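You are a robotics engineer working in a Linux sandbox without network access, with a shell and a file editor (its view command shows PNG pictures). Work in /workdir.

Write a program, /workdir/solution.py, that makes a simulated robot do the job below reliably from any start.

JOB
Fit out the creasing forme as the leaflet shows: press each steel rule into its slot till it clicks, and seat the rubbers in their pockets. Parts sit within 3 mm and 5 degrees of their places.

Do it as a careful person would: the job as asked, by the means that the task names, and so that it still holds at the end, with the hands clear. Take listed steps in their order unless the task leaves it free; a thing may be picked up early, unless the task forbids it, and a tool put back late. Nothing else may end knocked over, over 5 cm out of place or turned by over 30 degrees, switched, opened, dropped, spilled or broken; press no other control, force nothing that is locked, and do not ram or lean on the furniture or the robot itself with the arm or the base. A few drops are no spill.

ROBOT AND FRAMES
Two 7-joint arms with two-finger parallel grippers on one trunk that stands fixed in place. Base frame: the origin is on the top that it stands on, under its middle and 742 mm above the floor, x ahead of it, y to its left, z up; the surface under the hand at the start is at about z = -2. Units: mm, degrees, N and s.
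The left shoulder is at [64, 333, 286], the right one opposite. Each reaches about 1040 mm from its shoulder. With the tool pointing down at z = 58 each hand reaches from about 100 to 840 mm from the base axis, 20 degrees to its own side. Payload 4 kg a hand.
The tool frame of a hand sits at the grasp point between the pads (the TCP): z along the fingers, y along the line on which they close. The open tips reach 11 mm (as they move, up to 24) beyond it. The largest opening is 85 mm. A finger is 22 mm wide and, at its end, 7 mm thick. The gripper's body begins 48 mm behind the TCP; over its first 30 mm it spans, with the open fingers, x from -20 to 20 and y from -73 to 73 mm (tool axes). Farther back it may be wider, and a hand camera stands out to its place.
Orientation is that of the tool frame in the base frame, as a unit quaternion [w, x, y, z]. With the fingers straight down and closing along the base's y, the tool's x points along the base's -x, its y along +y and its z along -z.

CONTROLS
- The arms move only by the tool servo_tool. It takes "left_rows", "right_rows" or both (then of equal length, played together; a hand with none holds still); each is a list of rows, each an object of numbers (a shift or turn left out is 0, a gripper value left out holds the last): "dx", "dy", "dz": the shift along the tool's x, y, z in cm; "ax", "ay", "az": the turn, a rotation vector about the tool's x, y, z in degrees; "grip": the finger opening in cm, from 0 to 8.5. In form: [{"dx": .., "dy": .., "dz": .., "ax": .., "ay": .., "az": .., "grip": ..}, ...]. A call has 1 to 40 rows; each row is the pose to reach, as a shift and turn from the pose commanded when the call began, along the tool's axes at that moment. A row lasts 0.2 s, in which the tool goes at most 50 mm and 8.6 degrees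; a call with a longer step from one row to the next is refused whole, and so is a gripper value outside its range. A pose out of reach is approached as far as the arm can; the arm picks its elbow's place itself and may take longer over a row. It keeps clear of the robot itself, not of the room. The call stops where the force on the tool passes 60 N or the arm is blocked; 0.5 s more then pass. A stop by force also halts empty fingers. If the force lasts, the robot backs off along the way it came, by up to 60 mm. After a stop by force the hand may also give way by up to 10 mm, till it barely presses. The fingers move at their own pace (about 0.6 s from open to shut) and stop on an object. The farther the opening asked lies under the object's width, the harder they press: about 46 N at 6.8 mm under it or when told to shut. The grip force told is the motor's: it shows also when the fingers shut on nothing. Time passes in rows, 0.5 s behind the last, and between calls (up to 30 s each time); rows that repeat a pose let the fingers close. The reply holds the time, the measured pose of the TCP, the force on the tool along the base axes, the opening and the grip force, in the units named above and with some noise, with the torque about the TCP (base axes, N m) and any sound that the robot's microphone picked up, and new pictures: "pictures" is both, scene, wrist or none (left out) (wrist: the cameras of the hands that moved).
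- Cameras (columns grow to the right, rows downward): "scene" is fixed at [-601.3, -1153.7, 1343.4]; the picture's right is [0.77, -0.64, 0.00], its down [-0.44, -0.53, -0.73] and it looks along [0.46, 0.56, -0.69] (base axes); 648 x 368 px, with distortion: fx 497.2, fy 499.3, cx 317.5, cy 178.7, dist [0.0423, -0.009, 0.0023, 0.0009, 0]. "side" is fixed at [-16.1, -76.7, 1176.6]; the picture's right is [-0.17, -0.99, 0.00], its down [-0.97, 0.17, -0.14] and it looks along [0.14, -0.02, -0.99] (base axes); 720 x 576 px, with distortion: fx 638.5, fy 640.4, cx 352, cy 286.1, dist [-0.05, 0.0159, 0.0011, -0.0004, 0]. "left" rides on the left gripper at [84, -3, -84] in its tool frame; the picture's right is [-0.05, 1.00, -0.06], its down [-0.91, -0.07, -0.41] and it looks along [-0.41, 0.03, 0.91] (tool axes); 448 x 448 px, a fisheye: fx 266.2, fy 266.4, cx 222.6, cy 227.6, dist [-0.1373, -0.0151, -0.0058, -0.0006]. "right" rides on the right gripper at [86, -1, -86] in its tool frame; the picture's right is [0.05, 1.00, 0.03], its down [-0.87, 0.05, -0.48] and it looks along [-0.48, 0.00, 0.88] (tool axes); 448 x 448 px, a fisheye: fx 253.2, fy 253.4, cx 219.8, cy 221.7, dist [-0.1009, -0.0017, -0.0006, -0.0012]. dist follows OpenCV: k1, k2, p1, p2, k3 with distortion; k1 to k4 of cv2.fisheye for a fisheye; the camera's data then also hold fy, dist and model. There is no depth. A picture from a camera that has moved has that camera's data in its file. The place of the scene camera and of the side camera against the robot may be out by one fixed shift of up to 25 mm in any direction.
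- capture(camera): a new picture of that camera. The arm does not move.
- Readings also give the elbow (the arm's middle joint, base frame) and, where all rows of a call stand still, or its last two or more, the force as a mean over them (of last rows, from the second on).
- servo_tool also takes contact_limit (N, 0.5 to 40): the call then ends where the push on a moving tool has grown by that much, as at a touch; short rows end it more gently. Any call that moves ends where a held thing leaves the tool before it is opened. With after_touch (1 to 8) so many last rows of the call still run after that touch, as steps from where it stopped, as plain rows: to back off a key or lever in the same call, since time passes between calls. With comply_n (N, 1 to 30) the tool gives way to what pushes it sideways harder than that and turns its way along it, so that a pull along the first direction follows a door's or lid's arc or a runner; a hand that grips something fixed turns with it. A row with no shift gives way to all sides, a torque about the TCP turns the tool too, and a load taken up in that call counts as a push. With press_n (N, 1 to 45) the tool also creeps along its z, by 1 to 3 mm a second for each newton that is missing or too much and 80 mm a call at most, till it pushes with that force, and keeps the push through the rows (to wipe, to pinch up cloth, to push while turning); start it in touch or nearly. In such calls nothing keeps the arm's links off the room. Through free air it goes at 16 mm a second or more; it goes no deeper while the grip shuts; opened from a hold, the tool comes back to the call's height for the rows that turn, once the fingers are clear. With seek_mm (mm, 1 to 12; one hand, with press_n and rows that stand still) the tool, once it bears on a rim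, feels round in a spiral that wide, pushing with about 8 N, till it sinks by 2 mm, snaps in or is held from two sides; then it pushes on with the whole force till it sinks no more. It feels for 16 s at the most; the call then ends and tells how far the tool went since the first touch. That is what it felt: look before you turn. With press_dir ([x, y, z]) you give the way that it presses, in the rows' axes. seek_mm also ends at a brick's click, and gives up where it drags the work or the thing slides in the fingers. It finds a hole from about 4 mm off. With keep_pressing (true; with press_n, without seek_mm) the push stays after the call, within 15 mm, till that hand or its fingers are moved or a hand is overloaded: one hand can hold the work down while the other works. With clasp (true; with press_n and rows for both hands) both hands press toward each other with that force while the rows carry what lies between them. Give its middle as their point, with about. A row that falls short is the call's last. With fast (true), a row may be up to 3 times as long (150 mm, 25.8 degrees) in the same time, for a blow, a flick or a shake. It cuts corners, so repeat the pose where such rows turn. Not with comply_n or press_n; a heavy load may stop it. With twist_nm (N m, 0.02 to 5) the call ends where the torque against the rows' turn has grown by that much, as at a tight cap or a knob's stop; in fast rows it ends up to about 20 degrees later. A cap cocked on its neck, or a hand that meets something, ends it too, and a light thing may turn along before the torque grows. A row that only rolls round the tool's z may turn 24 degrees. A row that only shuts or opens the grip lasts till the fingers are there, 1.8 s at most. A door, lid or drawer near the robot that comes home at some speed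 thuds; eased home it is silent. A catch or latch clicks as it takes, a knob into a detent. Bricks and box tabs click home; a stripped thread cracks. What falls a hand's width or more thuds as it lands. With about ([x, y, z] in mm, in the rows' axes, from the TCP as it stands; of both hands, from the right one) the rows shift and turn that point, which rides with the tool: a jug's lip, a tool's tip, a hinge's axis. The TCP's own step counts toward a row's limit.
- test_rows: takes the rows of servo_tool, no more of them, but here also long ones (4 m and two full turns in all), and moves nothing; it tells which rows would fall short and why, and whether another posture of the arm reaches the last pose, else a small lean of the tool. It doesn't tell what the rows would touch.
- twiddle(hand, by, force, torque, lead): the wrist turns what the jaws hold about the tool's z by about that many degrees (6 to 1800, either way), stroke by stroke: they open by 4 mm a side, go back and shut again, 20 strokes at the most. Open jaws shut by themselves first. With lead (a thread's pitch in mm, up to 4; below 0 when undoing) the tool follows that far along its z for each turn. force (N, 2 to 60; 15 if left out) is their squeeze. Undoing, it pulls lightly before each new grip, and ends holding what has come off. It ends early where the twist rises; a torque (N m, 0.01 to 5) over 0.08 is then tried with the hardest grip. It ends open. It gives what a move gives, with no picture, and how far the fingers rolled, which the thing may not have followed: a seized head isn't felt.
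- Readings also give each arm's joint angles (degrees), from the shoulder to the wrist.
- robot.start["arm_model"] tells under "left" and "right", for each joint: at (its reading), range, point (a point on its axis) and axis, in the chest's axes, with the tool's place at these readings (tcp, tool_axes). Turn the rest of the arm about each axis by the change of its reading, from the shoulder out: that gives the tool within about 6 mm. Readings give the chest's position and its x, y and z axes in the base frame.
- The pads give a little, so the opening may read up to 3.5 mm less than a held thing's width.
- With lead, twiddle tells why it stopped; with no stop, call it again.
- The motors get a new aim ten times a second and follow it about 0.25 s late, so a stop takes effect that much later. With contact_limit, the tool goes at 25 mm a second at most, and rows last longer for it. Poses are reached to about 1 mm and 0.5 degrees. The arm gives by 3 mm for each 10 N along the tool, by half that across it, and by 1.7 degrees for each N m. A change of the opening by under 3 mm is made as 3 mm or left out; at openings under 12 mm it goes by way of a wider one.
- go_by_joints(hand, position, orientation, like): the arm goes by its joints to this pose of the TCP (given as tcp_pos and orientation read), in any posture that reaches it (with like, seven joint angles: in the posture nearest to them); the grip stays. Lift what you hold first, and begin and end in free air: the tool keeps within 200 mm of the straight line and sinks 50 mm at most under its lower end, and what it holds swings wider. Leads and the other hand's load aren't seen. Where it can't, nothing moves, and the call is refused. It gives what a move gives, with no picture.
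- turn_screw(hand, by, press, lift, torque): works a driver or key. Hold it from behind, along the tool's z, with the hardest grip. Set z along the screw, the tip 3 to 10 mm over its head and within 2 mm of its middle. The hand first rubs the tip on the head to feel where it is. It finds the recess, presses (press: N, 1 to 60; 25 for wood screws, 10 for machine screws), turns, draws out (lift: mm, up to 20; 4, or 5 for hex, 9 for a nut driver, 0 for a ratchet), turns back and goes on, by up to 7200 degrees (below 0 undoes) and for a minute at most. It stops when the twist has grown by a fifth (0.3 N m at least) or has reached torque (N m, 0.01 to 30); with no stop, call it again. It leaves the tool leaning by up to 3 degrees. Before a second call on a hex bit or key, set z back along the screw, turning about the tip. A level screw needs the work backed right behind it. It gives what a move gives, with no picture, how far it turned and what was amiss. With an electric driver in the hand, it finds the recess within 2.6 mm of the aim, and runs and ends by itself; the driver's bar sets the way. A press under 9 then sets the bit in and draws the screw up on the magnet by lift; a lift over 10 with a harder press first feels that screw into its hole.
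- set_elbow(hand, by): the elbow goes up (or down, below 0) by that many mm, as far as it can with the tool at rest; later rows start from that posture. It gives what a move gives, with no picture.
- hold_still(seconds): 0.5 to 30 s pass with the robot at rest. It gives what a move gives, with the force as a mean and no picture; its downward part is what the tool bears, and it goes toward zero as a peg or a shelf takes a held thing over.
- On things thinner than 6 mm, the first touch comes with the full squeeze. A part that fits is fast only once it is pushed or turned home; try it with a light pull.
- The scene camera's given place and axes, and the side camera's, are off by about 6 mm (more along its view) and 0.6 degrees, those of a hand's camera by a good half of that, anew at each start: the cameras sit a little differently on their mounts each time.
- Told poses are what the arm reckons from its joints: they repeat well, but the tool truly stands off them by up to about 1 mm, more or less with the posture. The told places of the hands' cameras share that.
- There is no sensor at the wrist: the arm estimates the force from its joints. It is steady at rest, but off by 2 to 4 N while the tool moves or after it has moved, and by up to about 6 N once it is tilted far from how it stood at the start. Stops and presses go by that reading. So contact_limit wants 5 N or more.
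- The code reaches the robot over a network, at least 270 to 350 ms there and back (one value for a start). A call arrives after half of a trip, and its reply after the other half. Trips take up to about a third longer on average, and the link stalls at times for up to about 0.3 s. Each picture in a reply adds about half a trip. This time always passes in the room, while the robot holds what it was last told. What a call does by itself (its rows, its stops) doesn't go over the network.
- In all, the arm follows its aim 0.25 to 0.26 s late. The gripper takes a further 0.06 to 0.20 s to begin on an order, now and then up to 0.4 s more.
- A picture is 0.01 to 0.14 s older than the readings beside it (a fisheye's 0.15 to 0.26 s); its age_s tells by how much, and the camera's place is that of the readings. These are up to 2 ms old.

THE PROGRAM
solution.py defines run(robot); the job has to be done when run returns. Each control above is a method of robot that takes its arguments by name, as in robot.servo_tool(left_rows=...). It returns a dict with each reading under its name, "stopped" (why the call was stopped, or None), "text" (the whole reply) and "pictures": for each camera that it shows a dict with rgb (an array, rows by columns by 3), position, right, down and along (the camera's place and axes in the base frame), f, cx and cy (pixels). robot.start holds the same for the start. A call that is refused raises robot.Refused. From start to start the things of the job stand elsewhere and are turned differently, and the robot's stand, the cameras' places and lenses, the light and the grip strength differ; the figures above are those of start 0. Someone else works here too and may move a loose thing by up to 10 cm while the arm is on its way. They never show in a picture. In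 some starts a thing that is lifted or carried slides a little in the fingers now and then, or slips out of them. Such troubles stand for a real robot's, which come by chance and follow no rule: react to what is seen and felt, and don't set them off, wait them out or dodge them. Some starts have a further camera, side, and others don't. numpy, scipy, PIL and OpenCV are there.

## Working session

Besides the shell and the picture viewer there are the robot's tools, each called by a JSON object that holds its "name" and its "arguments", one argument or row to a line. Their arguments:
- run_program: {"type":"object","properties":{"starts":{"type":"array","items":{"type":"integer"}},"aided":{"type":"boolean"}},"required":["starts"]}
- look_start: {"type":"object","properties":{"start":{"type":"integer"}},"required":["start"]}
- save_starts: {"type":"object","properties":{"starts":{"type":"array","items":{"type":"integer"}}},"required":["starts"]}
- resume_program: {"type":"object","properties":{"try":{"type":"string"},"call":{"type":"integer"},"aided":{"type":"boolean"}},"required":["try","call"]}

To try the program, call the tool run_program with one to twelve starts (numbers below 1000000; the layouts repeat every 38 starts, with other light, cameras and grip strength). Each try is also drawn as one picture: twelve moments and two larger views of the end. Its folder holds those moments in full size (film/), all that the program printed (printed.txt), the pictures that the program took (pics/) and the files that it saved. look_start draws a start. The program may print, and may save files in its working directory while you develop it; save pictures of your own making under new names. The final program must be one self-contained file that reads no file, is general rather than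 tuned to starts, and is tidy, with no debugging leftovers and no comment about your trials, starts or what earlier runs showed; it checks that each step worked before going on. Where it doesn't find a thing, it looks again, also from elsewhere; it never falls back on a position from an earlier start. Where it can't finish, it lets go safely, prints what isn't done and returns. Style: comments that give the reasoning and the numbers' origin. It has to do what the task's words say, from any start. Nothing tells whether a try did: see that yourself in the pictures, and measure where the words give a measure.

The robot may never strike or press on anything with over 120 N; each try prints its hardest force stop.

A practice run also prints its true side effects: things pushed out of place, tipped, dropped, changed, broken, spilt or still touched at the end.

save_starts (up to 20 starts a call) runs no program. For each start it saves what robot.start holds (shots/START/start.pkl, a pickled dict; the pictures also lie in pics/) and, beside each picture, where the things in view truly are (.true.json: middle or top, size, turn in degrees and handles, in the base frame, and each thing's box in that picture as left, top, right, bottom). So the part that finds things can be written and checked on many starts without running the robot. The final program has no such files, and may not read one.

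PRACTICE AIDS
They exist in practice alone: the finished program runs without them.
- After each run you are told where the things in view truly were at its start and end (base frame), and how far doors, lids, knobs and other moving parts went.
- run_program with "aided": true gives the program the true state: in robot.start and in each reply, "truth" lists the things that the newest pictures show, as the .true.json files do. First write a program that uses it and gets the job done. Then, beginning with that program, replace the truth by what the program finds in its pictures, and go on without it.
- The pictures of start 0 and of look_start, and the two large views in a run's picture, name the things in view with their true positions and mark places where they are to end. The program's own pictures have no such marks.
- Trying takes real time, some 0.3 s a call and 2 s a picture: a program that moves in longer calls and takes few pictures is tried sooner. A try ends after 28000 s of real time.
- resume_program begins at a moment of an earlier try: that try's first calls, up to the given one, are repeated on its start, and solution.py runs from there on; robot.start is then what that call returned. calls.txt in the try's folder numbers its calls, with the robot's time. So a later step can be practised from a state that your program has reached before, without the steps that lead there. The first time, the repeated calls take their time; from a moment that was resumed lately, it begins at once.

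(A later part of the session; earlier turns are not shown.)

```bash
cd /workdir && cat src/e_arm.py src/f_cell.py
```

```text
# The robot's fixed parts, measured in its pictures: both arm columns with their shoulders and
# foot plates, and the camera mast's foot, bracket and pole.
FIXTURES = [Rod([0, 0, -40], [0, 0, 30], 57), Box([-5, 0, 80], np.eye(3), [170, 56, 70]),
            Rod([5, 0, 110], [-175, 0, 950], 22)]
for column_y in (330, -330):
    FIXTURES += [Rod([60, column_y, -40], [60, column_y, 200], 47),
                 Box([60, column_y, -10], np.eye(3), [100, 100, 24])]
SHOULDERS = {side: Rod((SHOULDER - 35 * UP) @ mirror, SHOULDER @ mirror, 66)
             for side, mirror in MIRROR.items()}
PARKED = np.array([-76.0, 12, 0, 66, 0, 102, 0])  # swung out to its own side, the hand 450 mm up


def finger_balls(opening):
    """Balls (x, y, z, radius in the tool frame) that fill out the ends of both fingers."""
    half, tip = opening / 2, tip_reach(opening)
    balls = [(x, half + 3.5, tip - 3, 3.5) for x in (-8.5, -3, 3, 8.5)]
    balls += [(x, half + 7, tip - back, 7) for x in (-4.5, 4.5) for back in (14, 24, 34)]
    return np.array([(x, sign * y, z, r) for x, y, z, r in balls for sign in (1, -1)])


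def hand_balls(opening):
    """The same for finger links, palm, wrist and the two cameras on it."""
    half, tip = opening / 2, tip_reach(opening)
    pairs = [(0, half + 7, tip - 28, 12), (0, half + 20, tip - 55, 18), (0, 44 + half / 4, -57, 18),
             (0, 47, -85, 18), (0, 18, -68, 20), (55, 22, -160, 24)]
    balls = [(x, sign * y, z, r) for x, y, z, r in pairs for sign in (1, -1)]
    balls += [(0, 0, -112, 42), (0, 0, -155, 46), (0, 0, -205, 45), (0, 0, -260, 48),
              (0, 0, -WRIST_TO_TCP, 56), (90, 0, -96, 26), (58, 0, -108, 16)]
    return np.array(balls)


def body(side, joints):
    """An arm as an obstacle to the other one."""
    elbow, wrist, tcp, _ = forward(side, joints)
    return [SHOULDERS[side], Rod(SHOULDER @ MIRROR[side], elbow, 55),
            Rod(elbow, wrist, 55), Rod(wrist, tcp + 0.25 * (wrist - tcp), 105)]


def clearance(balls, position, axes, obstacles):
    """Least distance from balls that ride on a tool pose (or rows of poses) to obstacles."""
    centres = np.asarray(position)[..., None, :] + balls[:, :3] @ np.swapaxes(axes, -1, -2)
    return np.min([(thing.distance(centres) - balls[:, 3]).min(-1) for thing in obstacles], 0)


class Arm:
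    """One arm with its hand and camera. Its owner supplies the room's obstacles."""

    def __init__(self, robot, side, cell):
        self.robot, self.side, self.cell = robot, side, cell
        self.mount = np.zeros(6)
        self.forme = None  # the forme as this arm reckons it, once its camera is calibrated
        self.aim = None
        self.parked = False
        self.note(robot.start)

    def note(self, reply):
        """Takes in the readings. The aim is kept only while the tool really stands there."""
        w, x, y, z = reply[self.side + "_orientation"]
        self.position = np.array(reply[self.side + "_tcp_pos"])
        self.axes = Rotation.from_quat([x, y, z, w]).as_matrix()
        self.joints = np.array(reply[self.side + "_joint angles"])
        self.opening = max(reply[self.side + "_finger_gap"], 0.0)
        self.force = np.array(reply[self.side + "_ft_force"])
        if self.aim is None or reply["stopped"] or not self.is_at(*self.aim, 1.0, 0.5):
            self.aim = self.position, self.axes
        debug_reply(self, reply)
        return reply

    def is_at(self, position, axes, mm, degrees):
        return norm(self.position - position) < mm and norm(turn_of(self.axes.T @ axes)) < degrees

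    def play(self, rows, **options):
        return self.note(self.robot.servo_tool(**{self.side + "_rows": rows}, **options))

    def move(self, position, axes=None, step=20.0, **options):
        """Goes straight to a pose, by step mm in each row."""
        start, start_axes = self.aim
        axes = start_axes if axes is None else axes
        shift, swing = (position - start) @ start_axes, turn_of(start_axes.T @ axes)
        count = int(np.clip(np.ceil(max(norm(shift) / step, norm(swing) / 6)), 1, 40))
        whole = np.r_[shift / 10, swing]
        rows = [dict(zip(("dx", "dy", "dz", "ax", "ay", "az"), (whole * k / count).tolist()))
                for k in range(1, count + 1)]
        self.aim, self.parked = (np.array(position, float), axes), False
        return self.play(rows, **options)

    def settle(self, position, axes, step=20.0, **options):
        """Goes straight to a pose and makes sure of it: falling short isn't told as a stop."""
        for _ in range(3):
            if self.move(position, axes, step, **options)["stopped"]:
                raise Trouble("the hand met something on its way")
            if self.is_at(position, axes, 1.0, 0.5):
                return
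        if not self.is_at(position, axes, 2.0, 1.2):
            raise Trouble("the arm falls short of a pose")

    def grip(self, opening):
        self.play([{"grip": float(np.clip(opening / 10, 0, 8.5))}] * 2)

    def press(self, force, rows=5, **options):
        """Pushes straight down with a force, however the tool leans."""
        self.aim = None
        return self.play([{}] * rows, press_n=force, press_dir=(-self.axes[2]).tolist(), **options)

    def back_off(self):
        """Takes the fingertips straight up, well over all that lies on the bench."""
        self.aim = self.position, self.axes
        self.move(np.r_[self.position[:2], max(self.position[2], self.cell.low_things().top + 75)], step=10)

    def look(self):
        reply = self.robot.capture(camera=self.side)
        debug_picture(self, reply)
        return View(reply["pictures"][self.side]).correct(self.mount)

    def screens(self):
        """Fingers and palm, as far as they stand in the way of the hand's own camera."""
        tip, half = tip_reach(self.opening), self.opening / 2
        parts = [((0, sign * (half + 7), tip - 30), (23, 15, 60)) for sign in (1, -1)]
        parts += [((0, 0, tip - 85), (40, 150, 90))]
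        return [Box(self.position + self.axes @ centre, self.axes, size) for centre, size in parts]

    def room_around(self, joints, balls, room):
        """Least distance of this arm, at rows of joint angles, from the robot and the room."""
        elbow, wrist, tcp, axes = forward(self.side, joints)
        hand = clearance(balls, tcp, axes, room + FIXTURES + [SHOULDERS[self.side]])
        shoulder = SHOULDER @ MIRROR[self.side]
        links = np.stack([shoulder + t * (elbow - shoulder) for t in (0.4, 0.6, 0.8, 1.0)]
                         + [elbow + t * (wrist - elbow) for t in (0.25, 0.5, 0.75)])
        arm = np.min([thing.distance(links) for thing in room + FIXTURES[:3]], (0, 1)) - 65
        return np.minimum(hand, arm)

    def posture_for(self, positions, axes, opening):
        """The easiest posture that serves all positions: (cost, joints at the first) or None."""
        joints = np.array([postures(self.side, position, axes) for position in positions])
        slack = joint_room(joints).min(0)
        usable = (slack.min(1) > 2) & (np.ptp(joints, axis=0).max(1) < 75)
        if not usable.any():
            return None
        joints, slack = joints[:, usable], slack[usable]
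        room = self.cell.tall_things() + body(OTHER[self.side], PARKED)
        free = self.room_around(joints, hand_balls(opening), room).min(0)
        cost = (np.maximum(0, 1 - slack / [25, 15, 25, 10, 25, 15, 25]) ** 2).sum(1) * 3
        cost += 6 * np.maximum(0, 1 - free / 35) ** 2 + (SWIVEL[usable] / 70) ** 2
        # A straight shoulder or wrist makes the joints spin for a small move of the tool.
        cost += np.maximum(0, 1 - abs(joints[..., [1, 5]]).min(0) / 18).sum(1) * 2
        cost += (abs(joints[0] - self.joints) / ([300] * 6 + [600])).max(1) + abs(joints[0, :, 2]) / 300
        cost[free < 4] = np.inf
        best = cost.argmin()
        return (cost[best], joints[0, best]) if np.isfinite(cost[best]) else None

    def go_easiest(self, choices, hover=0.0):
        """Goes over the easiest of several (cost, position, axes), and tells which pose that is."""
        best = np.inf, None, None
        for cost, position, axes in sorted(choices, key=lambda choice: choice[0]):
            found = cost < best[0] and self.posture_for([position + hover * UP, position], axes, self.opening)
            if found and cost + found[0] < best[0]:
                best = cost + found[0], found[1], (position, axes)
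        if best[1] is None:
            raise Trouble("a place is out of reach")
        self.travel(best[1])
        return best[2]

    def route(self, goal):
        """Joint angles to pass through so that hand and load stay clear of everything."""
        tip = tip_reach(self.opening)
        balls = np.vstack([hand_balls(self.opening), [(x, 0, tip + 4, 18) for x in (-35, 0, 35)]])
        other = self.cell.arms[OTHER[self.side]]
        room = self.cell.tall_things() + [self.cell.low_things()] + body(other.side, other.joints)

        def free(corners):
            path = np.vstack([np.linspace(a, b, int(abs(b - a).max() / 3) + 2)
                              for a, b in zip(corners, corners[1:])])
            return self.room_around(path, balls, room).min()

        def raised(joints, share):
            """Part of the way to an upright upper arm with the hand hanging high."""
            high = joints * [1, 0, 1, 0, 1, 0, 1] + [0, 0, 0, 80, 0, 95 * np.sign(joints[5]), 0]
            return joints + share * (high - joints)
        wanted = min(20, self.room_around(np.array([self.joints, goal]), balls, room).min() - 3)
        chance = np.random.default_rng(0)
        for scatter in [0] + [25] * 12:
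            for first, second in sorted(itertools.product((0, 0.25, 0.5, 1), repeat=2), key=sum):
                detour = chance.normal(0, scatter, (2, 7))
                vias = np.array([raised(self.joints, first), raised(goal, second)]) + detour
                corners = [self.joints, *np.clip(vias, JOINT_MIN, JOINT_MAX), goal]
                if free(corners) >= wanted:
                    debug("route", first, second, scatter, wanted)
                    return corners
        raise Trouble("no clear way for the arm")

    def travel(self, goal):
        """Goes to a posture by the joints, in legs on which the tool keeps near a straight line."""
        corners = self.route(goal)
        self.parked = False
        for start, end in zip(corners, corners[1:]):
            if abs(end - start).max() > 1:
                self.leg(start, end)

    def leg(self, start, end):
        _, _, path, axes = forward(self.side, np.linspace(start, end, 13))
        off_line = Rod(path[0], path[-1] + 1e-3, 0).distance(path).max()
        if off_line > 90 or path[:, 2].min() < min(path[0, 2], path[-1, 2]) - 30:
            self.leg(start, (start + end) / 2)
            self.leg((start + end) / 2, end)
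            return
        x, y, z, w = Rotation.from_matrix(axes[-1]).as_quat().tolist()
        reply = self.robot.go_by_joints(hand=self.side, position=path[-1].tolist(),
                                        orientation=[w, x, y, z], like=end.tolist())
        self.aim = path[-1], axes[-1]
        if self.note(reply)["stopped"] or not self.is_at(path[-1], axes[-1], 8, 4):
            raise Trouble("the arm was stopped on its way")
        if abs(self.joints - end).max() > 25: debug("OTHER POSTURE", end, self.joints)


# ---------------------------------------------------------------- knowing the bench

# Where the left hand looks from 450 mm up; the right one does so in mirror image.
FIRST_LOOKS = [(360, 380), (130, 150), (470, 60)]
FURTHER_LOOKS = [(700, 330), (780, 60), (200, 520), (520, 540), (300, 200), (560, 200), (40, 60)]


class Cell:
    """What is known of the bench, and the looking and feeling that find it out."""

    def __init__(self, robot):
        self.robot = robot
        self.arms = {side: Arm(robot, side, self) for side in MIRROR}
        self.forme = self.leaflet = None
        self.sighted = {}  # each rack or loose rubber: (how often it was seen, how coarsely at best)
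        self.emptied = set()  # racks' slots that hold no rule any more
        self.filled = {}  # each finished seat: its part

    def tall_things(self):
        """Until the leaflet is found, it may stand anywhere ahead."""
        if self.leaflet is None:
            return [Box([950, 0, 0], np.eye(3), [1400, 3000, 600])]
        return self.leaflet + [Box([0, 0, self.forme.table - 50], np.eye(3), [4000, 4000, 100])]

    def low_things(self):
        """A slab over all that lies on the bench: racked and seated rules end 33 mm above it."""
        return Box([0, 0, self.forme.table if self.forme else 5], np.eye(3), [4000, 4000, 66])

    def things(self, kind):
        """Those of a kind that were seen from two places or more, the surest first."""
        seen = [box for box in self.sighted if box.kind == kind and self.sighted[box][0] > 1]
        count = 1 if kind in RACK_SIZE else len(self.free_seats(kind))
        return sorted(seen, key=lambda box: -self.sighted[box][0])[:count]

    def free_seats(self, kind):
        return [seat for seat in SEATS[kind] if seat not in self.filled]

    def offers(self, kind):
        """The parts of a kind that wait: (part, the thing to be sighted for it, its slot's number)."""
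        if kind in RUBBERS:
            return [(rubber, rubber, None) for rubber in self.things(kind)]
        return [(rule, rack, slot) for name in RACK_SIZE for rack in self.things(name)
                for slot, rule in enumerate(racked_rules(rack))
                if rule.kind == kind and (name, slot) not in self.emptied]

    def neighbours(self, part):
        """All that a hand at this part could meet."""
        boxes = self.forme.boxes() + self.leaflet + FIXTURES + list(self.filled.values())
        boxes += [rack for name in RACK_SIZE for rack in self.things(name)]
        boxes += [other for kind in SEATS for other, _, _ in self.offers(kind)
                  if norm(other.centre - part.centre) > 8]
        return [box for box in boxes if box.distance(part.centre) < 200] + self.tall_things()[-1:]

    def record(self, box, coarseness, votes=1):
        """Adds a sighting. The finest one gives the pose; a rack keeps its way round."""
        for old in [old for old in self.sighted if old.kind == box.kind]:
            if norm(old.centre - box.centre) < 14:
                old_votes, old_coarseness = self.sighted.pop(old)
                votes += old_votes
                if old_coarseness < coarseness:
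                    box, coarseness = old, old_coarseness
        self.sighted[box] = votes, coarseness

    def take_in(self, view, forme):
        screens = self.leaflet + forme.boxes() + list(self.filled.values())
        for box, share in spot_racks(view, forme, screens) + spot_rubbers(view, forme, screens):
            self.record(box, max(view.grain(box.centre, box.axes[:, k]) for k in (0, 1)) / share ** 3)

    def make_room_for(self, arm):
        other = self.arms[OTHER[arm.side]]
        if not other.parked:
            other.travel(PARKED)
            other.parked = True

    def look_at(self, arm, point, distance, yaws=range(0, 360, 45), pitches=(15, 30, 45, 0, -15)):
        """A picture with the point in its free upper part; at a pitch of 15 it is from right above."""
        self.make_room_for(arm)
        sight = np.array([84, 0, -84]) + distance * np.array([-0.26, 0, 0.97])
        turns = [(abs(pitch - pitches[0]) / 15, tool_axes(yaw, pitch)) for yaw in yaws for pitch in pitches]
        try:
            arm.go_easiest([(cost, point - axes @ sight, axes) for cost, axes in turns])
        except (Trouble, self.robot.Refused) as trouble:
            debug("no view", point, trouble)
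            return []
        return [arm.look()]

    def look_over(self, arm, places):
        return [view for x, y in places
                for view in self.look_at(arm, np.array([x, y, 0.0]) @ MIRROR[arm.side], 450)]

    def feel_height(self, arm, spots):
        """Touches one of the spots with shut fingertips and gives its height."""
        arm.grip(0)
        position, axes = arm.go_easiest([(pitch / 5, *tips_at(spot, yaw, pitch)) for spot in spots
                                         for yaw in range(0, 360, 45) for pitch in (0, 20, 40)], 65)
        arm.move(position + 12 * UP, axes)
        if not arm.move(position - 12 * UP, axes, 1.0, contact_limit=6)["stopped"]:
            raise Trouble("the fingers don't meet the forme")
        height = spots[0][2] + arm.position[2] - position[2]
        arm.move(position + 75 * UP, axes)
        return height

    def tune(self, arm, views):
        """Calibrates a hand's camera on the forme; cameras are poor at height, so that is felt."""
        outwards = yaw_of(self.forme.origin - SHOULDER @ MIRROR[arm.side])
        for y, distance, yaw, pitch in ((60, 230, -110, 0), (-60, 200, 0, 0), (0, 260, 0, 35), (0, 200, 110, 0)):
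            views += self.look_at(arm, self.forme.point(0, y), distance, outwards + yaw + np.array([0, -20, 20]),
                                  pitch + np.array([0, 15, -15, -50]))
        seen = calibrate(views, self.forme, 8)[1]
        height = self.feel_height(arm, [seen.point(-88, 60), seen.point(88, -40)])
        arm.grip(85)
        arm.mount, arm.forme = calibrate(views, Forme(np.r_[seen.pose[:2], height, seen.pose[3:]]), 0.01)
        debug("FORME", arm.side, arm.forme.pose, arm.forme.scale, height - seen.pose[2])

    def survey(self):
        """Finds forme and leaflet from high up, calibrates both hands, and notes the parts."""
        fixed = [View(picture) for name, picture in self.robot.start["pictures"].items() if name not in MIRROR]
        views = {side: [] for side in MIRROR}
        for arm in self.arms.values():
            arm.move(np.r_[arm.position[:2], max(arm.position[2], 400)], step=40)
        for places in (FIRST_LOOKS, FURTHER_LOOKS):
            for side, arm in self.arms.items():
                if arm.forme:
                    continue
                views[side] += self.look_over(arm, places)
                if self.leaflet is None:
                    fits = [(len(forme.measure(view, 1.5)[0]), forme) for view in views[side] + fixed
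                            for forme in [spot_forme(view)] if forme]
                    self.forme = max(fits, key=lambda fit: fit[0], default=(0, None))[1]
                    self.leaflet = self.forme and find_leaflet(views[side] + fixed, self.forme)
                if self.leaflet is None:
                    continue
                try:
                    self.tune(arm, views[side])
                except (Trouble, self.robot.Refused) as trouble:
                    print(f"The {side} hand isn't ready yet: {trouble}")
                    arm.back_off()
                    continue
                self.forme = arm.forme
                views[side] = [view.correct(arm.mount) for view in views[side]]
                self.leaflet = find_leaflet(views[side], arm.forme) or self.leaflet
                for view in views[side]:
                    self.take_in(view, arm.forme)
        if not self.ready_arms():
            raise Trouble("the forme and its leaflet weren't found")

    def ready_arms(self, near=None):
        arms = [arm for arm in self.arms.values() if arm.forme]
        return arms if near is None else sorted(
            arms, key=lambda arm: abs(norm((near - SHOULDER @ MIRROR[arm.side])[:2]) - 420) + 100 * arm.parked)

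    def search(self, kind, near=None):
        """Looks from more and more places, first round a spot, until no part of a kind is missing."""
        looks = [(arm, np.array([x, y, 0.0]) @ MIRROR[arm.side], 450) for arm in self.ready_arms(near)
                 for x, y in FURTHER_LOOKS + FIRST_LOOKS]
        if near is not None:
            looks = [(self.ready_arms(near)[0], near + 60 * heading(yaw), 280) for yaw in (0, 120, 240)] + looks
        for arm, point, distance in looks:
            if len(self.offers(kind)) >= len(self.free_seats(kind)):
                return
            if arm.opening < 80:
                arm.grip(85)
            for view in self.look_at(arm, point, distance):
                self.take_in(view, arm.forme)
```

```bash
cd /workdir && cat src/g_plan.py src/h_job.py dbg.py x2.py
```

```text
# ---------------------------------------------------------------- choosing a grip

HOVER = 60.0  # lifts a part's foot well over all that lies on the bench


class Grip:
    """One way to hold an upright part. Turned by 90 degrees, the hand takes it by its ends."""

    def __init__(self, part, yaw, pitch, roll, shift, slack):
        self.yaw, self.pitch, self.roll, self.shift = yaw, pitch, roll, shift
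        self.by_ends = yaw % 180 != 0
        self.width = part.size[0 if self.by_ends else 1]
        self.opening = self.width + slack
        # The tips stay 3 mm over the board when the part is home.
        sunk = (SLOT_DEPTH if part.kind in RULES else POCKET_DEPTH) / SIZE[part.kind][2]
        self.depth = part.size[2] * (1 - sunk) - 3
        # A lean towards the camera spoils its view, and a roll twists the part where it stands.
        self.cost = (max(pitch / 18, -pitch / 9) + abs(roll) / (2 if part.kind in RULES else 4)
                     + abs(shift) / (4 if self.by_ends else 7) + 0.7 * self.by_ends + 1.5 * (slack < 10))

    def pose(self, part, roll=0.0):
        yaw = part.yaw + self.yaw
        point = np.r_[part.centre[:2], part.top - self.depth] + self.shift * heading(yaw)
        return tips_at(point, yaw, self.pitch, roll, self.width)

    def crowding(self, pose, opening, neighbours):
        """A cost for how near fingers and hand come to other things; endless if they would touch."""
        fingers = clearance(finger_balls(opening), *pose, neighbours)
        hand = clearance(hand_balls(opening), *pose, neighbours)
        return np.inf if fingers < 0.3 or hand < 2 else max(0.0, 2.5 - fingers) * 1.5 + max(0.0, 1 - hand / 8)


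def grips_for(part, neighbours):
    """All grips for which there is room where the part stands, as (cost, grip), cheapest first."""
    pitches = (0, 10, 20, 30, 45, -10, -20, -30)
    if part.kind in RULES:
        ways = itertools.product((0, 180), pitches, (0, 3, -3, 6, -6, 9, -9, 13, -13), [0], [12])
    else:
        far = part.size[0] / 2 - 3
        ways = itertools.chain(
            itertools.product((0, 180), pitches, (0, 10, -10, 20, -20), (0, far / 2, -far / 2, far, -far), (12, 6)),
            itertools.product((90, 270), pitches, [0], (0, 4, -4, 7, -7, 10, -10), (12, 6)))
    grips = [Grip(part, *way) for way in ways]
    rated = [(grip.cost + grip.crowding(grip.pose(part, grip.roll), grip.opening, neighbours), grip) for grip in grips]
    return sorted((choice for choice in rated if np.isfinite(choice[0])), key=lambda choice: choice[0])


def reach_for(arm, pose, opening):
    """(Cost, joints) to hover over a pose and go down to it, or None."""
    return arm.posture_for([pose[0] + HOVER * UP, pose[0]], pose[1], opening)


def easiest_seat(cell, arm, kind, grip):
    """For a part in this grip: (cost, joints over the seat, seat, half turn or none), or None."""
    choices = []
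    for seat in cell.free_seats(kind):
        home = arm.forme.seated(kind, seat)
        neighbours = cell.neighbours(home)
        for flip in (0, 180):
            pose = grip.pose(home.moved(0, flip))
            cost = grip.crowding(pose, grip.width + 5, neighbours)
            found = np.isfinite(cost) and reach_for(arm, pose, grip.opening)
            if found:
                choices.append((cost + found[0], found[1], seat, flip))
    return min(choices, key=lambda choice: choice[0], default=None)


def plan(cell, part, penalty):
    """The easiest (cost, arm, grip, joints over the part) that also serves a free seat, or None."""
    best = None
    for (cost, grip), arm in itertools.product(grips_for(part, cell.neighbours(part)), cell.ready_arms()):
        bound = best[0] - 0.5 if best else np.inf
        cost += 0.5 * arm.parked + penalty(arm, grip)
        pick = cost < bound and reach_for(arm, grip.pose(part, grip.roll), grip.opening)
        put = pick and cost + pick[0] < bound and easiest_seat(cell, arm, part.kind, grip)
        if put and cost + pick[0] + put[0] < bound + 0.5:
            best = cost + pick[0] + put[0], arm, grip, pick[1]
    return best


# ---------------------------------------------------------------- the job

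class Job:
    def __init__(self, robot):
        self.robot, self.cell = robot, Cell(robot)

    def take(self, kind):
        cell = self.cell
        plans = [(plan(cell, offer[0], lambda arm, grip: 0), offer) for offer in cell.offers(kind)]
        plans = [p for p in plans if p[0]]
        if not plans:
            raise Trouble("no part can be taken")
        (cost, arm, grip, joints), (part, thing, slot) = max(plans, key=lambda p: p[0][0] - 3 * p[0][1].parked)
        debug("PLAN", kind, arm.side, cost, part.centre, vars(grip))
        self.arm = arm
        cell.make_room_for(arm)
        arm.grip(grip.opening)
        arm.travel(joints)
        view = arm.look()
        guess = thing.moved((arm.forme.table + thing.size[2] / 2 - thing.centre[2]) * UP)
        seen, share = fit_outline(view, guess, cell.leaflet + arm.forme.boxes() + arm.screens())
        debug("SEEN", seen.centre - thing.centre, seen.yaw - thing.yaw, share, getattr(seen, "bloat", 0))
        votes = cell.sighted.pop(thing)[0]
        if share < 0.6:
            cell.search(kind, thing.centre)
            raise Trouble("it isn't where it was")
        cell.record(seen, 0, votes)
        part = seen if slot is None else racked_rules(seen)[slot]
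        position, axes = grip.pose(part, grip.roll)
        arm.settle(position + (grip.depth + 6) * UP, axes, contact_limit=10)
        arm.settle(position, axes, 3, contact_limit=10)
        arm.grip(0 if kind in RULES else grip.width - 4)
        if abs(arm.opening - grip.width) > 1.5:
            raise Trouble("missed")
        error = (arm.position - position) @ axes * [1, 0, 1]
        if slot is None:
            cell.sighted.pop(seen)
        else:
            cell.emptied.add((thing.kind, slot))
        arm.move(position + 14 * UP, axes, 3)
        arm.move(position + HOVER * UP, axes, 10)
        arm.look()
        if abs(arm.opening - grip.width) > 1.5:
            raise Trouble("LOST on lifting")
        return arm, grip, error

    def put(self, kind, arm, grip, error):
        cell = self.cell
        _, joints, seat, flip = easiest_seat(cell, arm, kind, grip)
        arm.travel(joints)
        view = arm.look()
        if abs(arm.opening - grip.width) > 1.5:
            raise Trouble("LOST on the way")
        forme = arm.forme.fitted(view, [0.4, 0.4, 0.01, 0.1, 1e-4], (2, 1.5), cell.filled)
        home = forme.seated(kind, seat)
        debug("SEAT", seat, home.centre - arm.forme.seated(kind, seat).centre, len(forme.measure(view, 1.5, cell.filled)[0]))
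        position, axes = grip.pose(home.moved(0, flip))
        position = position + axes @ error
        depth = forme.scale * (SLOT_DEPTH if kind in RULES else POCKET_DEPTH)
        arm.settle(position + (depth + 3) * UP, axes, contact_limit=10)
        arm.look()
        heard = [arm.move(position - 3 * UP, axes, 1.0, contact_limit=6).get("heard")]
        debug("SHORT first", kind, arm.position[2] - position[2], (arm.position - position) @ axes)
        if arm.position[2] - position[2] > 0.5 * depth:
            heard += [arm.press(12, seek_mm=4).get("heard")]
            debug("SHORT seek", kind, arm.position[2] - position[2], (arm.position - position) @ axes)
        if kind in RULES:
            for force in (20, 32, 45):
                if not any(heard):
                    heard += [arm.press(force).get("heard")]
                    debug("SHORT press", force, arm.position[2] - position[2])
            if not any(heard):
                print("no snap", seat)
        else:
            arm.press(12)
            debug("SHORT press", arm.position[2] - position[2])
        arm.grip(grip.opening if kind in RULES else grip.width + 5)
        arm.move(arm.position + 15 * UP, step=4)
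        arm.move(position + HOVER * UP, axes, 10)
        cell.filled[seat] = home
        if kind in RUBBERS:
            seen, share = fit_outline(arm.look(), home, arm.screens(), (3, 2))
            debug("SEATED", home.local(seen.centre), wrap(seen.yaw - home.yaw), share)

    def run(self):
        self.cell.survey()
        for kind in RULES + RUBBERS:
            for _ in range(len(SEATS[kind]) + 2):
                if self.cell.free_seats(kind):
                    try:
                        self.cell.search(kind) if not self.cell.offers(kind) and kind in RUBBERS else 0
                        self.put(kind, *self.take(kind))
                    except (Trouble, self.robot.Refused) as trouble:
                        print(kind, trouble)
                        self.arm.look()
                        self.arm.grip(self.arm.opening + 12)
                        self.arm.back_off()
                        self.arm.look()
        self.arm.move(self.arm.position + 80 * UP)
        print("filled", len(self.cell.filled))


def run(robot):
    try:
        Job(robot).run()
    finally:
        debug_dump(robot)
import pickle as _pk, time as _time, inspect as _insp, sys as _sys
np.set_printoptions(precision=2,suppress=True,linewidth=200)
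_PICS=[];_N=[-2]
import builtins as _b,os as _os
_LOG=None if _os.environ.get('OFFLINE') else open('log.txt','w')
def _log(*a): _b.print(*a,file=_LOG,flush=True)
def print(*a):
    _log(*(('!!',) if _LOG else ()),*a)
    if _LOG: _b.print(*a)
def debug(*a): _log('#',*a)
def _who():
    f=_sys._getframe(2);o=[]
    while f and len(o)<3:
        if f.f_code.co_name not in('note','play','look','<module>','run','<listcomp>','_run_code','_run_module_as_main'): o.append(f.f_code.co_name)
        f=f.f_back
    return '<'.join(o)
def debug_reply(arm,r):
    _N[0]+=1
    _log(' ',_N[0],r['clock'],arm.side[0],_who(),arm.position,'y%.1f t%.0f'%(yaw_of(arm.axes[:,0]),np.degrees(np.arccos(min(1,-arm.axes[2,2])))),'g',arm.opening,'F',arm.force,(r['stopped'] or '')[:70],r.get('heard') or '')
def debug_picture(arm,r):
    _N[0]+=1
    p=dict(r['pictures'][arm.side]);p['rgb']=cv2.imencode('.png',p['rgb'])[1];T=r.get('truth')
    _PICS.append(dict(side=arm.side,pic=p,mount=arm.mount.copy(),who=_who(),position=arm.position,axes=arm.axes,opening=arm.opening,forme=None if arm.forme is None else arm.forme.pose,truth=T,call=_N[0]))
    s=''
    for t in T or []:
        d=(np.array(t['centre'])-arm.position)@arm.axes
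        if norm(d-[0,0,24])<30: s+=' HELD %s %s yaw %.0f tilt %s'%(t['name'][:5],d,wrap(t['yaw']-yaw_of(arm.axes[:,0]),90),t['tilt'])
    _log(' ',_N[0],'picture',len(_PICS)-1,_who(),s)
def debug_dump(robot): _pk.dump(dict(pics=_PICS,start=robot.start),open('log.pkl','wb'))
_STATES={}
def _bx(b): return (b.centre,b.axes,b.size,b.kind)
def _state(c): return dict(arms={s:(a.mount,a.forme and a.forme.pose,a.parked) for s,a in c.arms.items()},forme=c.forme.pose,leaflet=[_bx(b) for b in c.leaflet],sighted=[(_bx(b),v) for b,v in c.sighted.items()],emptied=set(c.emptied),filled={k:_bx(b) for k,b in c.filled.items()})
def debug_state(c): _STATES[_N[0]]=_state(c);_log('# STATE',_N[0])
def debug_dump(robot): _pk.dump(dict(pics=_PICS,start=robot.start,states=_STATES),open('log.pkl','wb'))
def debug_restore(c,S):
    for s,(m,f,p) in S['arms'].items(): a=c.arms[s];a.mount=m;a.forme=None if f is None else Forme(f);a.parked=bool(abs(a.joints-PARKED).max()<10)
    c.forme=Forme(S['forme']);c.leaflet=[Box(*b) for b in S['leaflet']];c.sighted={Box(*b):v for b,v in S['sighted']};c.emptied=set(S['emptied']);c.filled={k:Box(*b) for k,b in S['filled'].items()}
def lying(c,kind,xy,z,yaw):
    return Box([*xy,z+1],about_z(yaw)@turn([90,0,0]),c.forme.size(kind),kind)
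def meeting(giver,taker,offset,turned):
    best=np.inf,None,None
    for axes in Rotation.random(250,random_state=0).as_matrix():
        other=axes@turned
        if max(axes[2,2],other[2,2])>0.1: continue
        for place in np.array([[330,0,150],[400,0,250]]):
            first=giver.posture_for([place,place-100*axes[:,2]],axes,40)
            at=place+axes@offset
            second=first and taker.posture_for([at-120*other[:,2],at],other,14)
            if second and first[0]+second[0]<best[0] and taker.room_around(second[1],hand_balls(14),body(giver.side,first[1]))>0:
                best=first[0]+second[0],first[1],second[1]
    debug('meeting',best)
    return best[1:]
def rescue(j,rule,giver,pitch):
    c=j.cell;taker=c.arms[OTHER[giver.side]];c.make_room_for(giver)
    L,_,W=rule.size;cover=min(20,0.27*L)
    giver.grip(W+10)
    pt=rule.centre-UP+(cover-11-L/2)*rule.axes[:,0]
    pos,ax=giver.go_easiest([(0,*tips_at(pt,rule.yaw+k,0,0,W+10)) for k in (0,180)],60)
    giver.settle(pos+6*UP,ax);giver.move(pos-4*UP,ax,1,contact_limit=6);debug('touch',giver.position-pos)
    giver.grip(W-4.5)
    held=Box([(rule.centre-giver.position)@ax[:,0],0,tip_reach(W)-1],ax.T@rule.axes,rule.size,rule.kind)
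    giver.move(pos+70*UP,ax,6);giver.look()
    if giver.opening<W-1.5: raise Trouble('no pinch')
    grip=Grip(rule,180,pitch,0,-max(0,cover-L/2+16),12)
    p,R=grip.pose(Box([0,0,0],np.eye(3),rule.size))
    offset,turned=held.centre+held.axes@p,held.axes@R
    a,b=meeting(giver,taker,offset,turned)
    taker.grip(14);giver.travel(a);taker.travel(b);taker.look()
    at,axes=giver.position+giver.axes@offset,giver.axes@turned
    taker.settle(at-25*axes[:,2],axes,contact_limit=10);taker.settle(at,axes,3,contact_limit=10);giver.look()
    taker.grip(0);giver.grip(W+14)
    giver.move(giver.position+giver.axes@(-50*held.axes[:,0]-[0,0,100]),step=10);taker.look()
    c.make_room_for(taker)
    j.put(rule.kind,taker,grip,np.zeros(3))
def run(robot):
  try:
    j=Job(robot);c=j.cell;debug_restore(c,_S);f=c.forme
    r=c.arms['right']
    for kind,p,pitch in [('medium',(286,44,13),30),('short',(422,-330,0),0)]:
      for _ in range(3):
        c.look_at(r,np.array(p,float),250);t=min([t for t in _PICS[-1]['truth'] if kind in t['name']],key=lambda t:norm(np.array(t['centre'])-p));p=t['centre']
        try: rescue(j,lying(c,kind,p[:2],f.origin[2] if p[2]>8 else f.table,t['yaw']),r,pitch);break
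        except (Trouble,robot.Refused) as t: print(t);p=np.r_[r.position[:2],0]
  finally: debug_dump(robot)
```

```bash
cd /workdir && cat off.py vp.py mkstate.py xb.sh; ls runs; ls runs/011_start3; nproc; free -g; sed -n 1,140p runs/011_start3/log.txt | cut -c1-170
```

```text
import os,glob
os.environ['OFFLINE']='1'
exec(open('src/a_geom.py').read());exec(open('dbg.py').read())
for _f in sorted(glob.glob('src/[b-z]*.py')): exec(compile(open(_f).read(),_f,'exec'))
from lib import start,truth,mont,pickle
import time,sys
def load(r):
    L=pickle.load(open(f'runs/{r}/log.pkl','rb'))
    for p in L['pics']:
        if p['pic']['rgb'].ndim<3: p['pic']['rgb']=cv2.imdecode(p['pic']['rgb'],1)
        p['view']=View(p['pic']).correct(p['mount'])
    return L
def bgr(a): return np.nan_to_num(a).clip(0,255).astype(np.uint8)[...,::-1].copy()
def label(im,s,c=(0,255,255)): cv2.putText(im,str(s),(3,14),0,.5,c,1);return im
def draw_box(im,v,b,c=(0,255,255),z=1,o=(0,0)):
    for k in range(3):
        for s in itertools.product((-1,1),repeat=2):
            t=np.linspace(-1,1,12);P=np.zeros((12,3));P[:,k]=t;P[:,(k+1)%3]=s[0];P[:,(k+2)%3]=s[1]
            px=v.pixels(b.centre+(P*b.size/2)@b.axes.T);px=px[px[:,0]>-900]
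            if len(px)>1: cv2.polylines(im,[np.int32(((px-o+.5)*z-.5)*16)],False,c,1,cv2.LINE_AA,4)
def cal(r):
    L=load(r);out={}
    for side in MIRROR:
        P=[p for p in L['pics'] if p['side']==side]
        if not P: continue
        if P[-1]['forme'] is not None: out[side]=P[-1]['mount'],Forme(P[-1]['forme'])
        else:
            V=[View(p['pic']) for p in P]
            f=max([(len(f.measure(v,1.5)[0]),k,f) for k,v in enumerate(V) for f in [spot_forme(v)] if f])[2]
            out[side]=calibrate(V,f,8)
    for p in L['pics']:
        p['view']=View(p['pic']).correct(out[p['side']][0]);p['f']=out[p['side']][1]
    return L
def kind_of(t):
    n=t['name']
    for k in RULES:
        if n.startswith(k): return k
    if n.startswith('ej'): return 'red' if max(t['size'])>43 else 'green'
def true_parts(T,s):
    out=[]
    for t in T:
        k=kind_of(t)
        if k: out.append(Box(t['centre'],about_z(t['yaw']+(90 if k in('long','red') else 0)),s*np.array(SIZE[k]),k))
    return out
def true_racks(parts,f):
    out=[];s=f.scale
    P=[p for p in parts if p.kind=='long']
    if len(P)==4: out.append(Box(np.r_[np.mean([p.centre for p in P],0)[:2],f.table+8*s],P[0].axes,s*np.array(RACK_SIZE['long rack']),'long rack'))
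    P=[p for p in parts if p.kind=='medium'];Q=[p for p in parts if p.kind=='short']
    if len(P)==4 and Q:
        c=np.mean([p.centre for p in P],0);ax=P[0].axes
        if (Q[0].centre-c)@ax[:,0]>0: ax=about_z(180)@ax
        out.append(Box(np.r_[(c-36*s*ax[:,0])[:2],f.table+8*s],ax,s*np.array(RACK_SIZE['mixed rack']),'mixed rack'))
    return out
from off import *
# usage: vp.py cols zoom [y0] run:pic,pic ...
cols=int(sys.argv[1]);z=float(sys.argv[2]);ims=[];y0=130;A=sys.argv[3:]
if ':' not in A[0]: y0=int(A.pop(0))
for a in A:
    r,ks=a.split(':');L=load(r)
    for k in ks.split(','):
        im=bgr(L['pics'][int(k)]['view'].rgb)
        if z>1.3: im=im[y0:y0+220,114:334]
        ims.append(label(cv2.resize(im,None,fx=z,fy=z,interpolation=cv2.INTER_CUBIC),r[4:]+':'+k))
cv2.imwrite('v/a.png',mont(ims,cols))
from off import *
import off,base64
off.debug=off.debug_reply=lambda *a:None
L=load(sys.argv[1])
if L.get('states'):
    k=max(k for k in L['states'] if k<=int(sys.argv[2])) if sys.argv[2:] else min(L['states']);S=L['states'][k]
else:
    L=cal(sys.argv[1])
    class R: start=L['start']
    c=Cell(R);P=[p for p in L['pics'] if p['forme'] is None]
    for p in L['pics']:
        if p['forme'] is not None: a=c.arms[p['side']];a.mount=p['mount'];c.forme=a.forme=Forme(p['forme'])
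    c.leaflet=find_leaflet([p['view'] for p in P],c.forme)
    for p in P: c.take_in(p['view'],p['f'])
    S=off._state(c)
open('state.py','w').write('import base64 as _b64\n_S=_pk.loads(_b64.b64decode(%r))\n'%base64.b64encode(pickle.dumps(S)))
cat src/a_geom.py dbg.py src/[b-z]*.py state.py $1 > solution.py; python3 -m py_compile solution.py
004_start1
005_start1
006_start1
007_start1
008_start1
009_start2
009_start4
010_start10
010_start19
010_start20
010_start23
010_start26
010_start5
011_start3
011_start5
012_start3
013_start3
014_start3
015_start3
016_start3
017_start3
calls.txt
film
film.png
log.pkl
log.txt
pics
printed.txt
solution.py
2
               total        used        free      shared  buff/cache   available
Mem:               3           0           3           0           0           3
Swap:              0           0           0
  -1 0.0 l __init__<__init__<__init__ [438.4 141.3 337.5] y-179.9 t0 g 85.1 F [0. 0. 0.]  
  0 0.0 r __init__<__init__<__init__ [ 478.7 -257.7  336.3] y180.0 t0 g 85.1 F [0. 0. 0.]  
  1 1.1 l move<survey<_run_code [437.7 141.7 400.1] y-179.9 t0 g 85.1 F [ 0.2 -0.2  1.3]  
  2 2.3 r move<survey<_run_code [ 477.8 -257.5  400.2] y180.0 t0 g 85.1 F [ 1.  -0.6  0.7]  
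# route 0 0 0 20
  3 7.0 r leg<leg<travel [ 405.5 -550.1  402.9] y52.4 t6 g 85.1 F [1.3 1.1 0.4]  
  4 11.7 r leg<leg<travel [ 156.6 -713.   453.3] y-76.0 t0 g 85.1 F [2.  0.  0.1]  
# route 0 0 0 4.548971392462704
  5 18.3 l leg<travel<go_easiest [300.  380.1 348.6] y-0.1 t15 g 85.1 F [ 1.4 -1.9  0.3]  
  6 picture 0 look_at<look_over<survey 
# route 0 0 0 3.5677070605406698
  7 22.4 l leg<travel<go_easiest [130.  209.5 349. ] y-89.8 t15 g 85.1 F [-0.7 -1.4  0.5]  
  8 picture 1 look_at<look_over<survey 
# route 0 0 0 4.548858697101366
  9 26.4 l leg<travel<go_easiest [470.6 119.5 348.9] y-90.1 t15 g 85.1 F [-1.2 -0.5 -0.8]  
  10 picture 2 look_at<look_over<survey 
# leaflet [174.39  -1.33  -1.65   0.98] [14.59]
# route 0 0 0 20
  11 31.7 l leg<travel<go_easiest [379.4  90.8 151.6] y-175.6 t0 g 85.1 F [ 0.1 -0.2  1.3]  
  12 picture 3 look_at<tune<survey 
# route 0 0 0 20
  13 38.1 l leg<travel<go_easiest [346.2  -8.9 123.1] y-65.8 t0 g 85.1 F [0.4 0.5 0.8]  
  14 picture 4 look_at<tune<survey 
# route 0 0 0 20
  15 42.5 l leg<travel<go_easiest [326.8  91.8 166.2] y-65.7 t20 g 85.1 F [-1.4 -1.8  0.7]  
  16 picture 5 look_at<tune<survey 
# route 0 0 0 20
  17 52.4 l leg<travel<go_easiest [333.7   3.1 122.9] y44.4 t0 g 85.1 F [-1.1 -0.1  1.6]  
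  18 picture 6 look_at<tune<survey 
# calibration [  1.36  -0.12  -1.88   0.07   0.46  -0.08 -13.01  -0.58  -1.61   0.11   0.  ] 702 0.1334304385698125 [41, 80, 112, 120, 110, 119, 120]
  19 56.3 l grip<feel_height<tune [333.6   3.2 122.8] y44.4 t0 g 0.0 F [-1.1 -0.1  1.6]  
# route 0 0 0 20
  20 58.1 l leg<travel<go_easiest [438.9 -13.8  99.3] y44.8 t0 g 0.0 F [-1.7 -0.1 -0.9]  
  21 59.5 l move<feel_height<tune [438.7 -15.3  48. ] y45.3 t0 g 0.0 F [-0.5 -0.1  1.5]  
  22 63.9 l move<feel_height<tune [438.8 -14.5  36.5] y45.3 t0 g 0.0 F [-0.4 -0.1  1. ] stopped in row 18 (left hand): the force on the tool changed by as muc 
  23 65.5 l move<feel_height<tune [439.5 -14.8 110.3] y44.8 t0 g 0.0 F [-1.3 -0.2 -0.8]  
  24 67.3 l grip<tune<survey [439.7 -14.9 110. ] y44.8 t0 g 85.1 F [-1.4 -0.4 -0.4]  
# calibration [ 1.23  0.43 -2.85  0.11  0.48 -0.09 -0.03  0.08 -0.    0.01 -0.  ] 701 0.13752919282868684 [40, 80, 112, 120, 110, 119, 120]
# FORME left [344.13  24.95  12.5    1.91   1.06] 1.0603617413631705 1.1157233311300896
# leaflet [182.79  -2.61  -1.8    0.97] [13.67]
# route 0 0 0 20
  25 74.7 l leg<leg<travel [529.3 458.2 283.9] y58.8 t3 g 85.1 F [-0.3 -0.7  0.9]  
  26 78.5 l leg<leg<travel [155.6 713.  453.5] y76.1 t0 g 85.1 F [ 1.  -0.5  0.3]  
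# route 0 0 0 20
  27 81.7 r leg<travel<go_easiest [ 300.5 -379.6  349. ] y-0.2 t15 g 85.1 F [ 0.2 -1.9  0.5]  
  28 picture 7 look_at<look_over<survey 
# route 0 0 0 20
  29 85.8 r leg<travel<go_easiest [ 129.8 -209.7  349.3] y89.8 t15 g 85.1 F [ 3.1 -1.8  0.5]  
  30 picture 8 look_at<look_over<survey 
# route 0 0 0 20
  31 89.7 r leg<travel<go_easiest [ 469.9 -119.1  348.8] y90.3 t15 g 85.1 F [ 0.7 -1.6 -0.3]  
  32 picture 9 look_at<look_over<survey 
# route 0 0 0 20
  33 99.0 r leg<travel<go_easiest [323.4 104.  151.1] y-38.8 t0 g 85.1 F [ 1.  -1.3  0.3]  
  34 picture 10 look_at<tune<survey 
# route 0 0 0 20
  35 103.5 r leg<travel<go_easiest [318.8 -56.  122.3] y31.2 t0 g 85.1 F [1.1 0.9 0.3]  
  36 picture 11 look_at<tune<survey 
# route 0 0 0 20
  37 106.7 r leg<travel<go_easiest [320.9 -44.  165.3] y71.2 t20 g 85.1 F [ 0.7 -1.  -0.2]  
  38 picture 12 look_at<tune<survey 
# route 0 0 0 20
  39 112.2 r leg<travel<go_easiest [368.7   5.4 122.7] y141.5 t0 g 85.1 F [ 0.2 -0.8  0. ]  
  40 picture 13 look_at<tune<survey 
# calibration [-1.4  -1.1   2.96  0.15 -0.17 -0.1  -1.04 -0.13 -1.67  0.08 -0.  ] 719 0.11860561881720363 [47, 77, 119, 120, 116, 120, 120]
  41 115.8 r grip<feel_height<tune [368.8   5.2 122.6] y141.5 t0 g 0.0 F [ 0.1 -0.7  0.1]  
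# route 0 0 0 20
  42 117.3 r leg<travel<go_easiest [437.7 -14.5  99.1] y135.3 t0 g 0.0 F [-0.4 -1.2  0.2]  
  43 118.7 r move<feel_height<tune [437.  -14.3  46.6] y135.3 t0 g 0.0 F [-0.6 -0.9  1.4]  
  44 122.6 r move<feel_height<tune [437.1 -14.4  35.8] y135.3 t0 g 0.0 F [-0.3  0.2  1. ] stopped in row 15 (right hand): the force on the tool changed by as mu 
  45 124.2 r move<feel_height<tune [437.7 -14.6 110.1] y134.8 t0 g 0.0 F [-0.3  0.2  0. ]  
  46 126.0 r grip<tune<survey [437.8 -14.4 110. ] y134.8 t0 g 85.1 F [-0.4  0.1 -0.1]  
# calibration [-1.34 -0.55  2.25  0.21 -0.17 -0.1   0.01 -0.04 -0.    0.   -0.  ] 719 0.12549887490647035 [47, 77, 119, 120, 116, 120, 120]
# FORME right [343.1   24.77  11.8    1.99   1.06] 1.057533033819397 0.9687944764526542
# leaflet [182.57  -3.08  -1.11   0.96] [12.34]
# PLAN long right 0.9827508395778128 [300.87 344.83  13.51] {'yaw': 0, 'pitch': 10, 'roll': 0, 'shift': 0, 'by_ends': False, 'width': np.float64(2.120723482726341), 'open
  47 131.4 r grip<take<_run_code [437.9 -14.4 109.9] y134.8 t0 g 13.6 F [-0.4  0.  -0.1]  
# route 0 0 0 20
  48 139.4 r leg<travel<take [297.5 343.9 102.6] y16.9 t10 g 13.6 F [ 1.4 -1.3  0.3]  
  49 picture 14 take<_run_code<_run_module_as_main 
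# SEEN [-0.72 -1.37 -0.65] 0.12012615507826396 0.8441558441558442 0.30143040429161294
  50 142.6 r move<settle<take [296.5 342.7  57.1] y16.9 t10 g 13.6 F [-0.8 -0.4  0.3]  
  51 144.4 r move<settle<take [296.5 342.1  41.9] y16.9 t10 g 13.6 F [-0.8  0.1  0.8]  
  52 145.8 r grip<take<_run_code [296.4 342.4  42.4] y16.9 t10 g 2.4 F [-1.1  0.5  1.1]  
  53 147.7 r move<take<_run_code [296.7 342.6  55.9] y16.9 t10 g 1.9 F [ 0.1 -1.3 -0.5]  
  54 149.5 r move<take<_run_code [296.3 342.2 102.4] y16.9 t10 g 1.9 F [ 1.1 -1.2 -0.5]  
  55 picture 15 take<_run_code<_run_module_as_main  HELD long  [-1.19 -0.69 30.65] yaw 0 tilt 1
# route 0 0.25 0 19.90615073047283
  56 153.0 r leg<travel<put [345.4 122.8 208.4] y-0.3 t15 g 1.9 F [ 0.9 -1.  -0.7]  
  57 154.7 r leg<travel<put [334.7 151.   99.8] y2.1 t10 g 1.9 F [ 0.6 -1.1  1.5]  
  58 picture 16 put<_run_code<_run_module_as_main  HELD long  [-0.84 -0.88 29.11] yaw -0 tilt 1
# SEAT (0, 120, 0) [ 0.24 -0.24  0.  ] 109
  59 157.8 r move<settle<put [334.8 150.8  56.2] y2.1 t10 g 1.9 F [ 1.4 -0.1  0.3]  
  60 picture 17 put<_run_code<_run_module_as_main  HELD long  [-0.98 -0.08 29.48] yaw -0 tilt 0
  61 162.2 r move<put<_run_code [334.8 151.6  43. ] y2.1 t10 g 1.9 F [ 1.6 -1.4  2. ] stopped in row 16 (right hand): the force on the tool changed by as mu 
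# SHORT first long 2.058650941164693 [ 0.02 -0.38 -2.09]
  62 164.0 r press<put<_run_code [334.8 152.   42.7] y2.1 t10 g 2.4 F [-1.5 -7.3 19.5]  
# SHORT press 20 1.7586509411646958
  63 165.9 r press<put<_run_code [334.5 151.9  41.6] y2.1 t10 g 2.4 F [ -4.8 -11.4  32.4]  snap
# SHORT press 32 0.6586509411646944
  64 167.7 r grip<put<_run_code [334.2 151.7  41.5] y2.1 t10 g 14.1 F [ 1.2 -0.9  1.8]  
  65 169.3 r move<put<_run_code [334.2 151.1  39.8] y2.0 t10 g 14.1 F [ 0.6 -0.6  0.9]  
  66 171.5 r move<put<_run_code [335.2 151.2 101.2] y2.1 t10 g 14.1 F [ 0.5 -0.7  0.2]  
# PLAN long right 0.6152674999810911 [310.38 308.89  12.86] {'yaw': 0, 'pitch': 0, 'roll': 0, 'shift': 0, 'by_ends': False, 'width': np.float64(2.120723482726341), 'openi
  67 173.1 r grip<take<_run_code [335.2 151.3 100.3] y2.1 t10 g 14.1 F [ 0.5 -1.  -0.1]  
# route 0 0 0 20
  68 176.2 r leg<travel<take [310.8 308.8 100. ] y16.6 t0 g 14.1 F [-0.3 -0.3  0.8]  
  69 picture 18 take<_run_code<_run_module_as_main 
# SEEN [-0.42 -0.29  0.  ] 0.2521265945580886 0.9827586206896551 0.46873640169354885
  70 179.3 r move<settle<take [309.4 308.3  55. ] y16.9 t0 g 14.1 F [-0.5 -1.5  1.5]  
  71 181.2 r move<settle<take [310.  308.5  40.7] y16.9 t0 g 14.1 F [ 0.5 -0.8  0.9]  
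  72 182.6 r grip<take<_run_code [310.  308.6  40.6] y16.9 t0 g 1.9 F [ 0.5 -0.8  1. ]  
  73 184.4 r move<take<_run_code [310.  308.3  54.1] y16.9 t0 g 1.9 F [ 1.6  1.1 -0.6]  
  74 186.2 r move<take<_run_code [310.  308.5 100.7] y16.9 t0 g 1.9 F [ 0.4  0.5 -1.1]  
  75 picture 19 take<_run_code<_run_module_as_main  HELD long  [ 0.09 -0.49 27.7 ] yaw 0 tilt 0
# route 0 0 0 20
  76 190.2 r leg<travel<put [340.8  75.6  99.1] y2.2 t0 g 1.9 F [ 1.5 -0.5  0.1]  
  77 picture 20 put<_run_code<_run_module_as_main  HELD long  [ 0.22 -0.39 28.1 ] yaw -0 tilt 0
# SEAT (0, 48, 0) [0.3  0.16 0.  ] 101
  78 193.3 r move<settle<put [341.5  75.2  54.7] y2.2 t0 g 1.9 F [-0.1 -0.9  0.3]  
  79 picture 21 put<_run_code<_run_module_as_main  HELD long  [ 0.49  0.22 27.7 ] yaw -0 tilt 0
  80 196.2 r move<put<_run_code [341.4  75.6  50.5] y2.2 t0 g 1.9 F [ 0.  -0.8  0.4] stopped in row 8 (right hand): the force on the tool changed by as muc 
# SHORT first long 11.359954183303856 [ -0.36   0.06 -11.36]
  81 205.5 r press<put<_run_code [340.5  73.6  41.1] y2.0 t3 g 2.4 F [-1.3 -0.1  2.1] stopped in row 5 (right hand): it sank and bears again, or is held fro 
# SHORT seek long 1.9599541833038572 [-1.33  2.03 -1.96]
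  82 207.3 r press<put<_run_code [340.9  74.1  40.9] y2.0 t3 g 2.4 F [-4.6 -5.2 20.6]  
# SHORT press 20 1.7599541833038543
  83 209.1 r press<put<_run_code [340.7  74.6  39.7] y2.0 t3 g 2.4 F [-6.5 -6.8 32. ]  snap
# SHORT press 32 0.5599541833038586
  84 210.9 r grip<put<_run_code [340.7  74.5  39.7] y2.0 t2 g 14.1 F [-0.3 -0.7  1.2]  
  85 212.6 r move<put<_run_code [340.2  73.3  38.6] y2.0 t2 g 14.1 F [-0.2 -1.8 -0.6]  
  86 214.8 r move<put<_run_code [341.6  75.6 100. ] y1.9 t0 g 14.1 F [ 0.1 -0.7  0.9]  
# PLAN long right 0.5907523036463129 [320.38 274.08  12.86] {'yaw': 0, 'pitch': 0, 'roll': 0, 'shift': 0, 'by_ends': False, 'width': np.float64(2.120723482726341), 'openi
  87 216.2 r grip<take<_run_code [341.4  75.8  99.3] y1.9 t0 g 14.1 F [ 0.  -0.8  0.9]  
# route 0 0 0 20
  88 219.1 r leg<travel<take [319.7 274.6  99.8] y16.7 t0 g 14.1 F [ 0.6 -0.6  0.3]  
  89 picture 22 take<_run_code<_run_module_as_main 
# SEEN [ 0.01 -0.29  0.  ] 0.18978438781198292 0.9830508474576272 0.27575109407823406
  90 222.2 r move<settle<take [321.2 273.4  55.9] y17.1 t0 g 14.1 F [0.3 0.3 0.7]  
  91 223.3 r move<settle<take [320.2 274.2  55.8] y17.1 t0 g 14.1 F [ 0.7 -0.2  0.8]  
```

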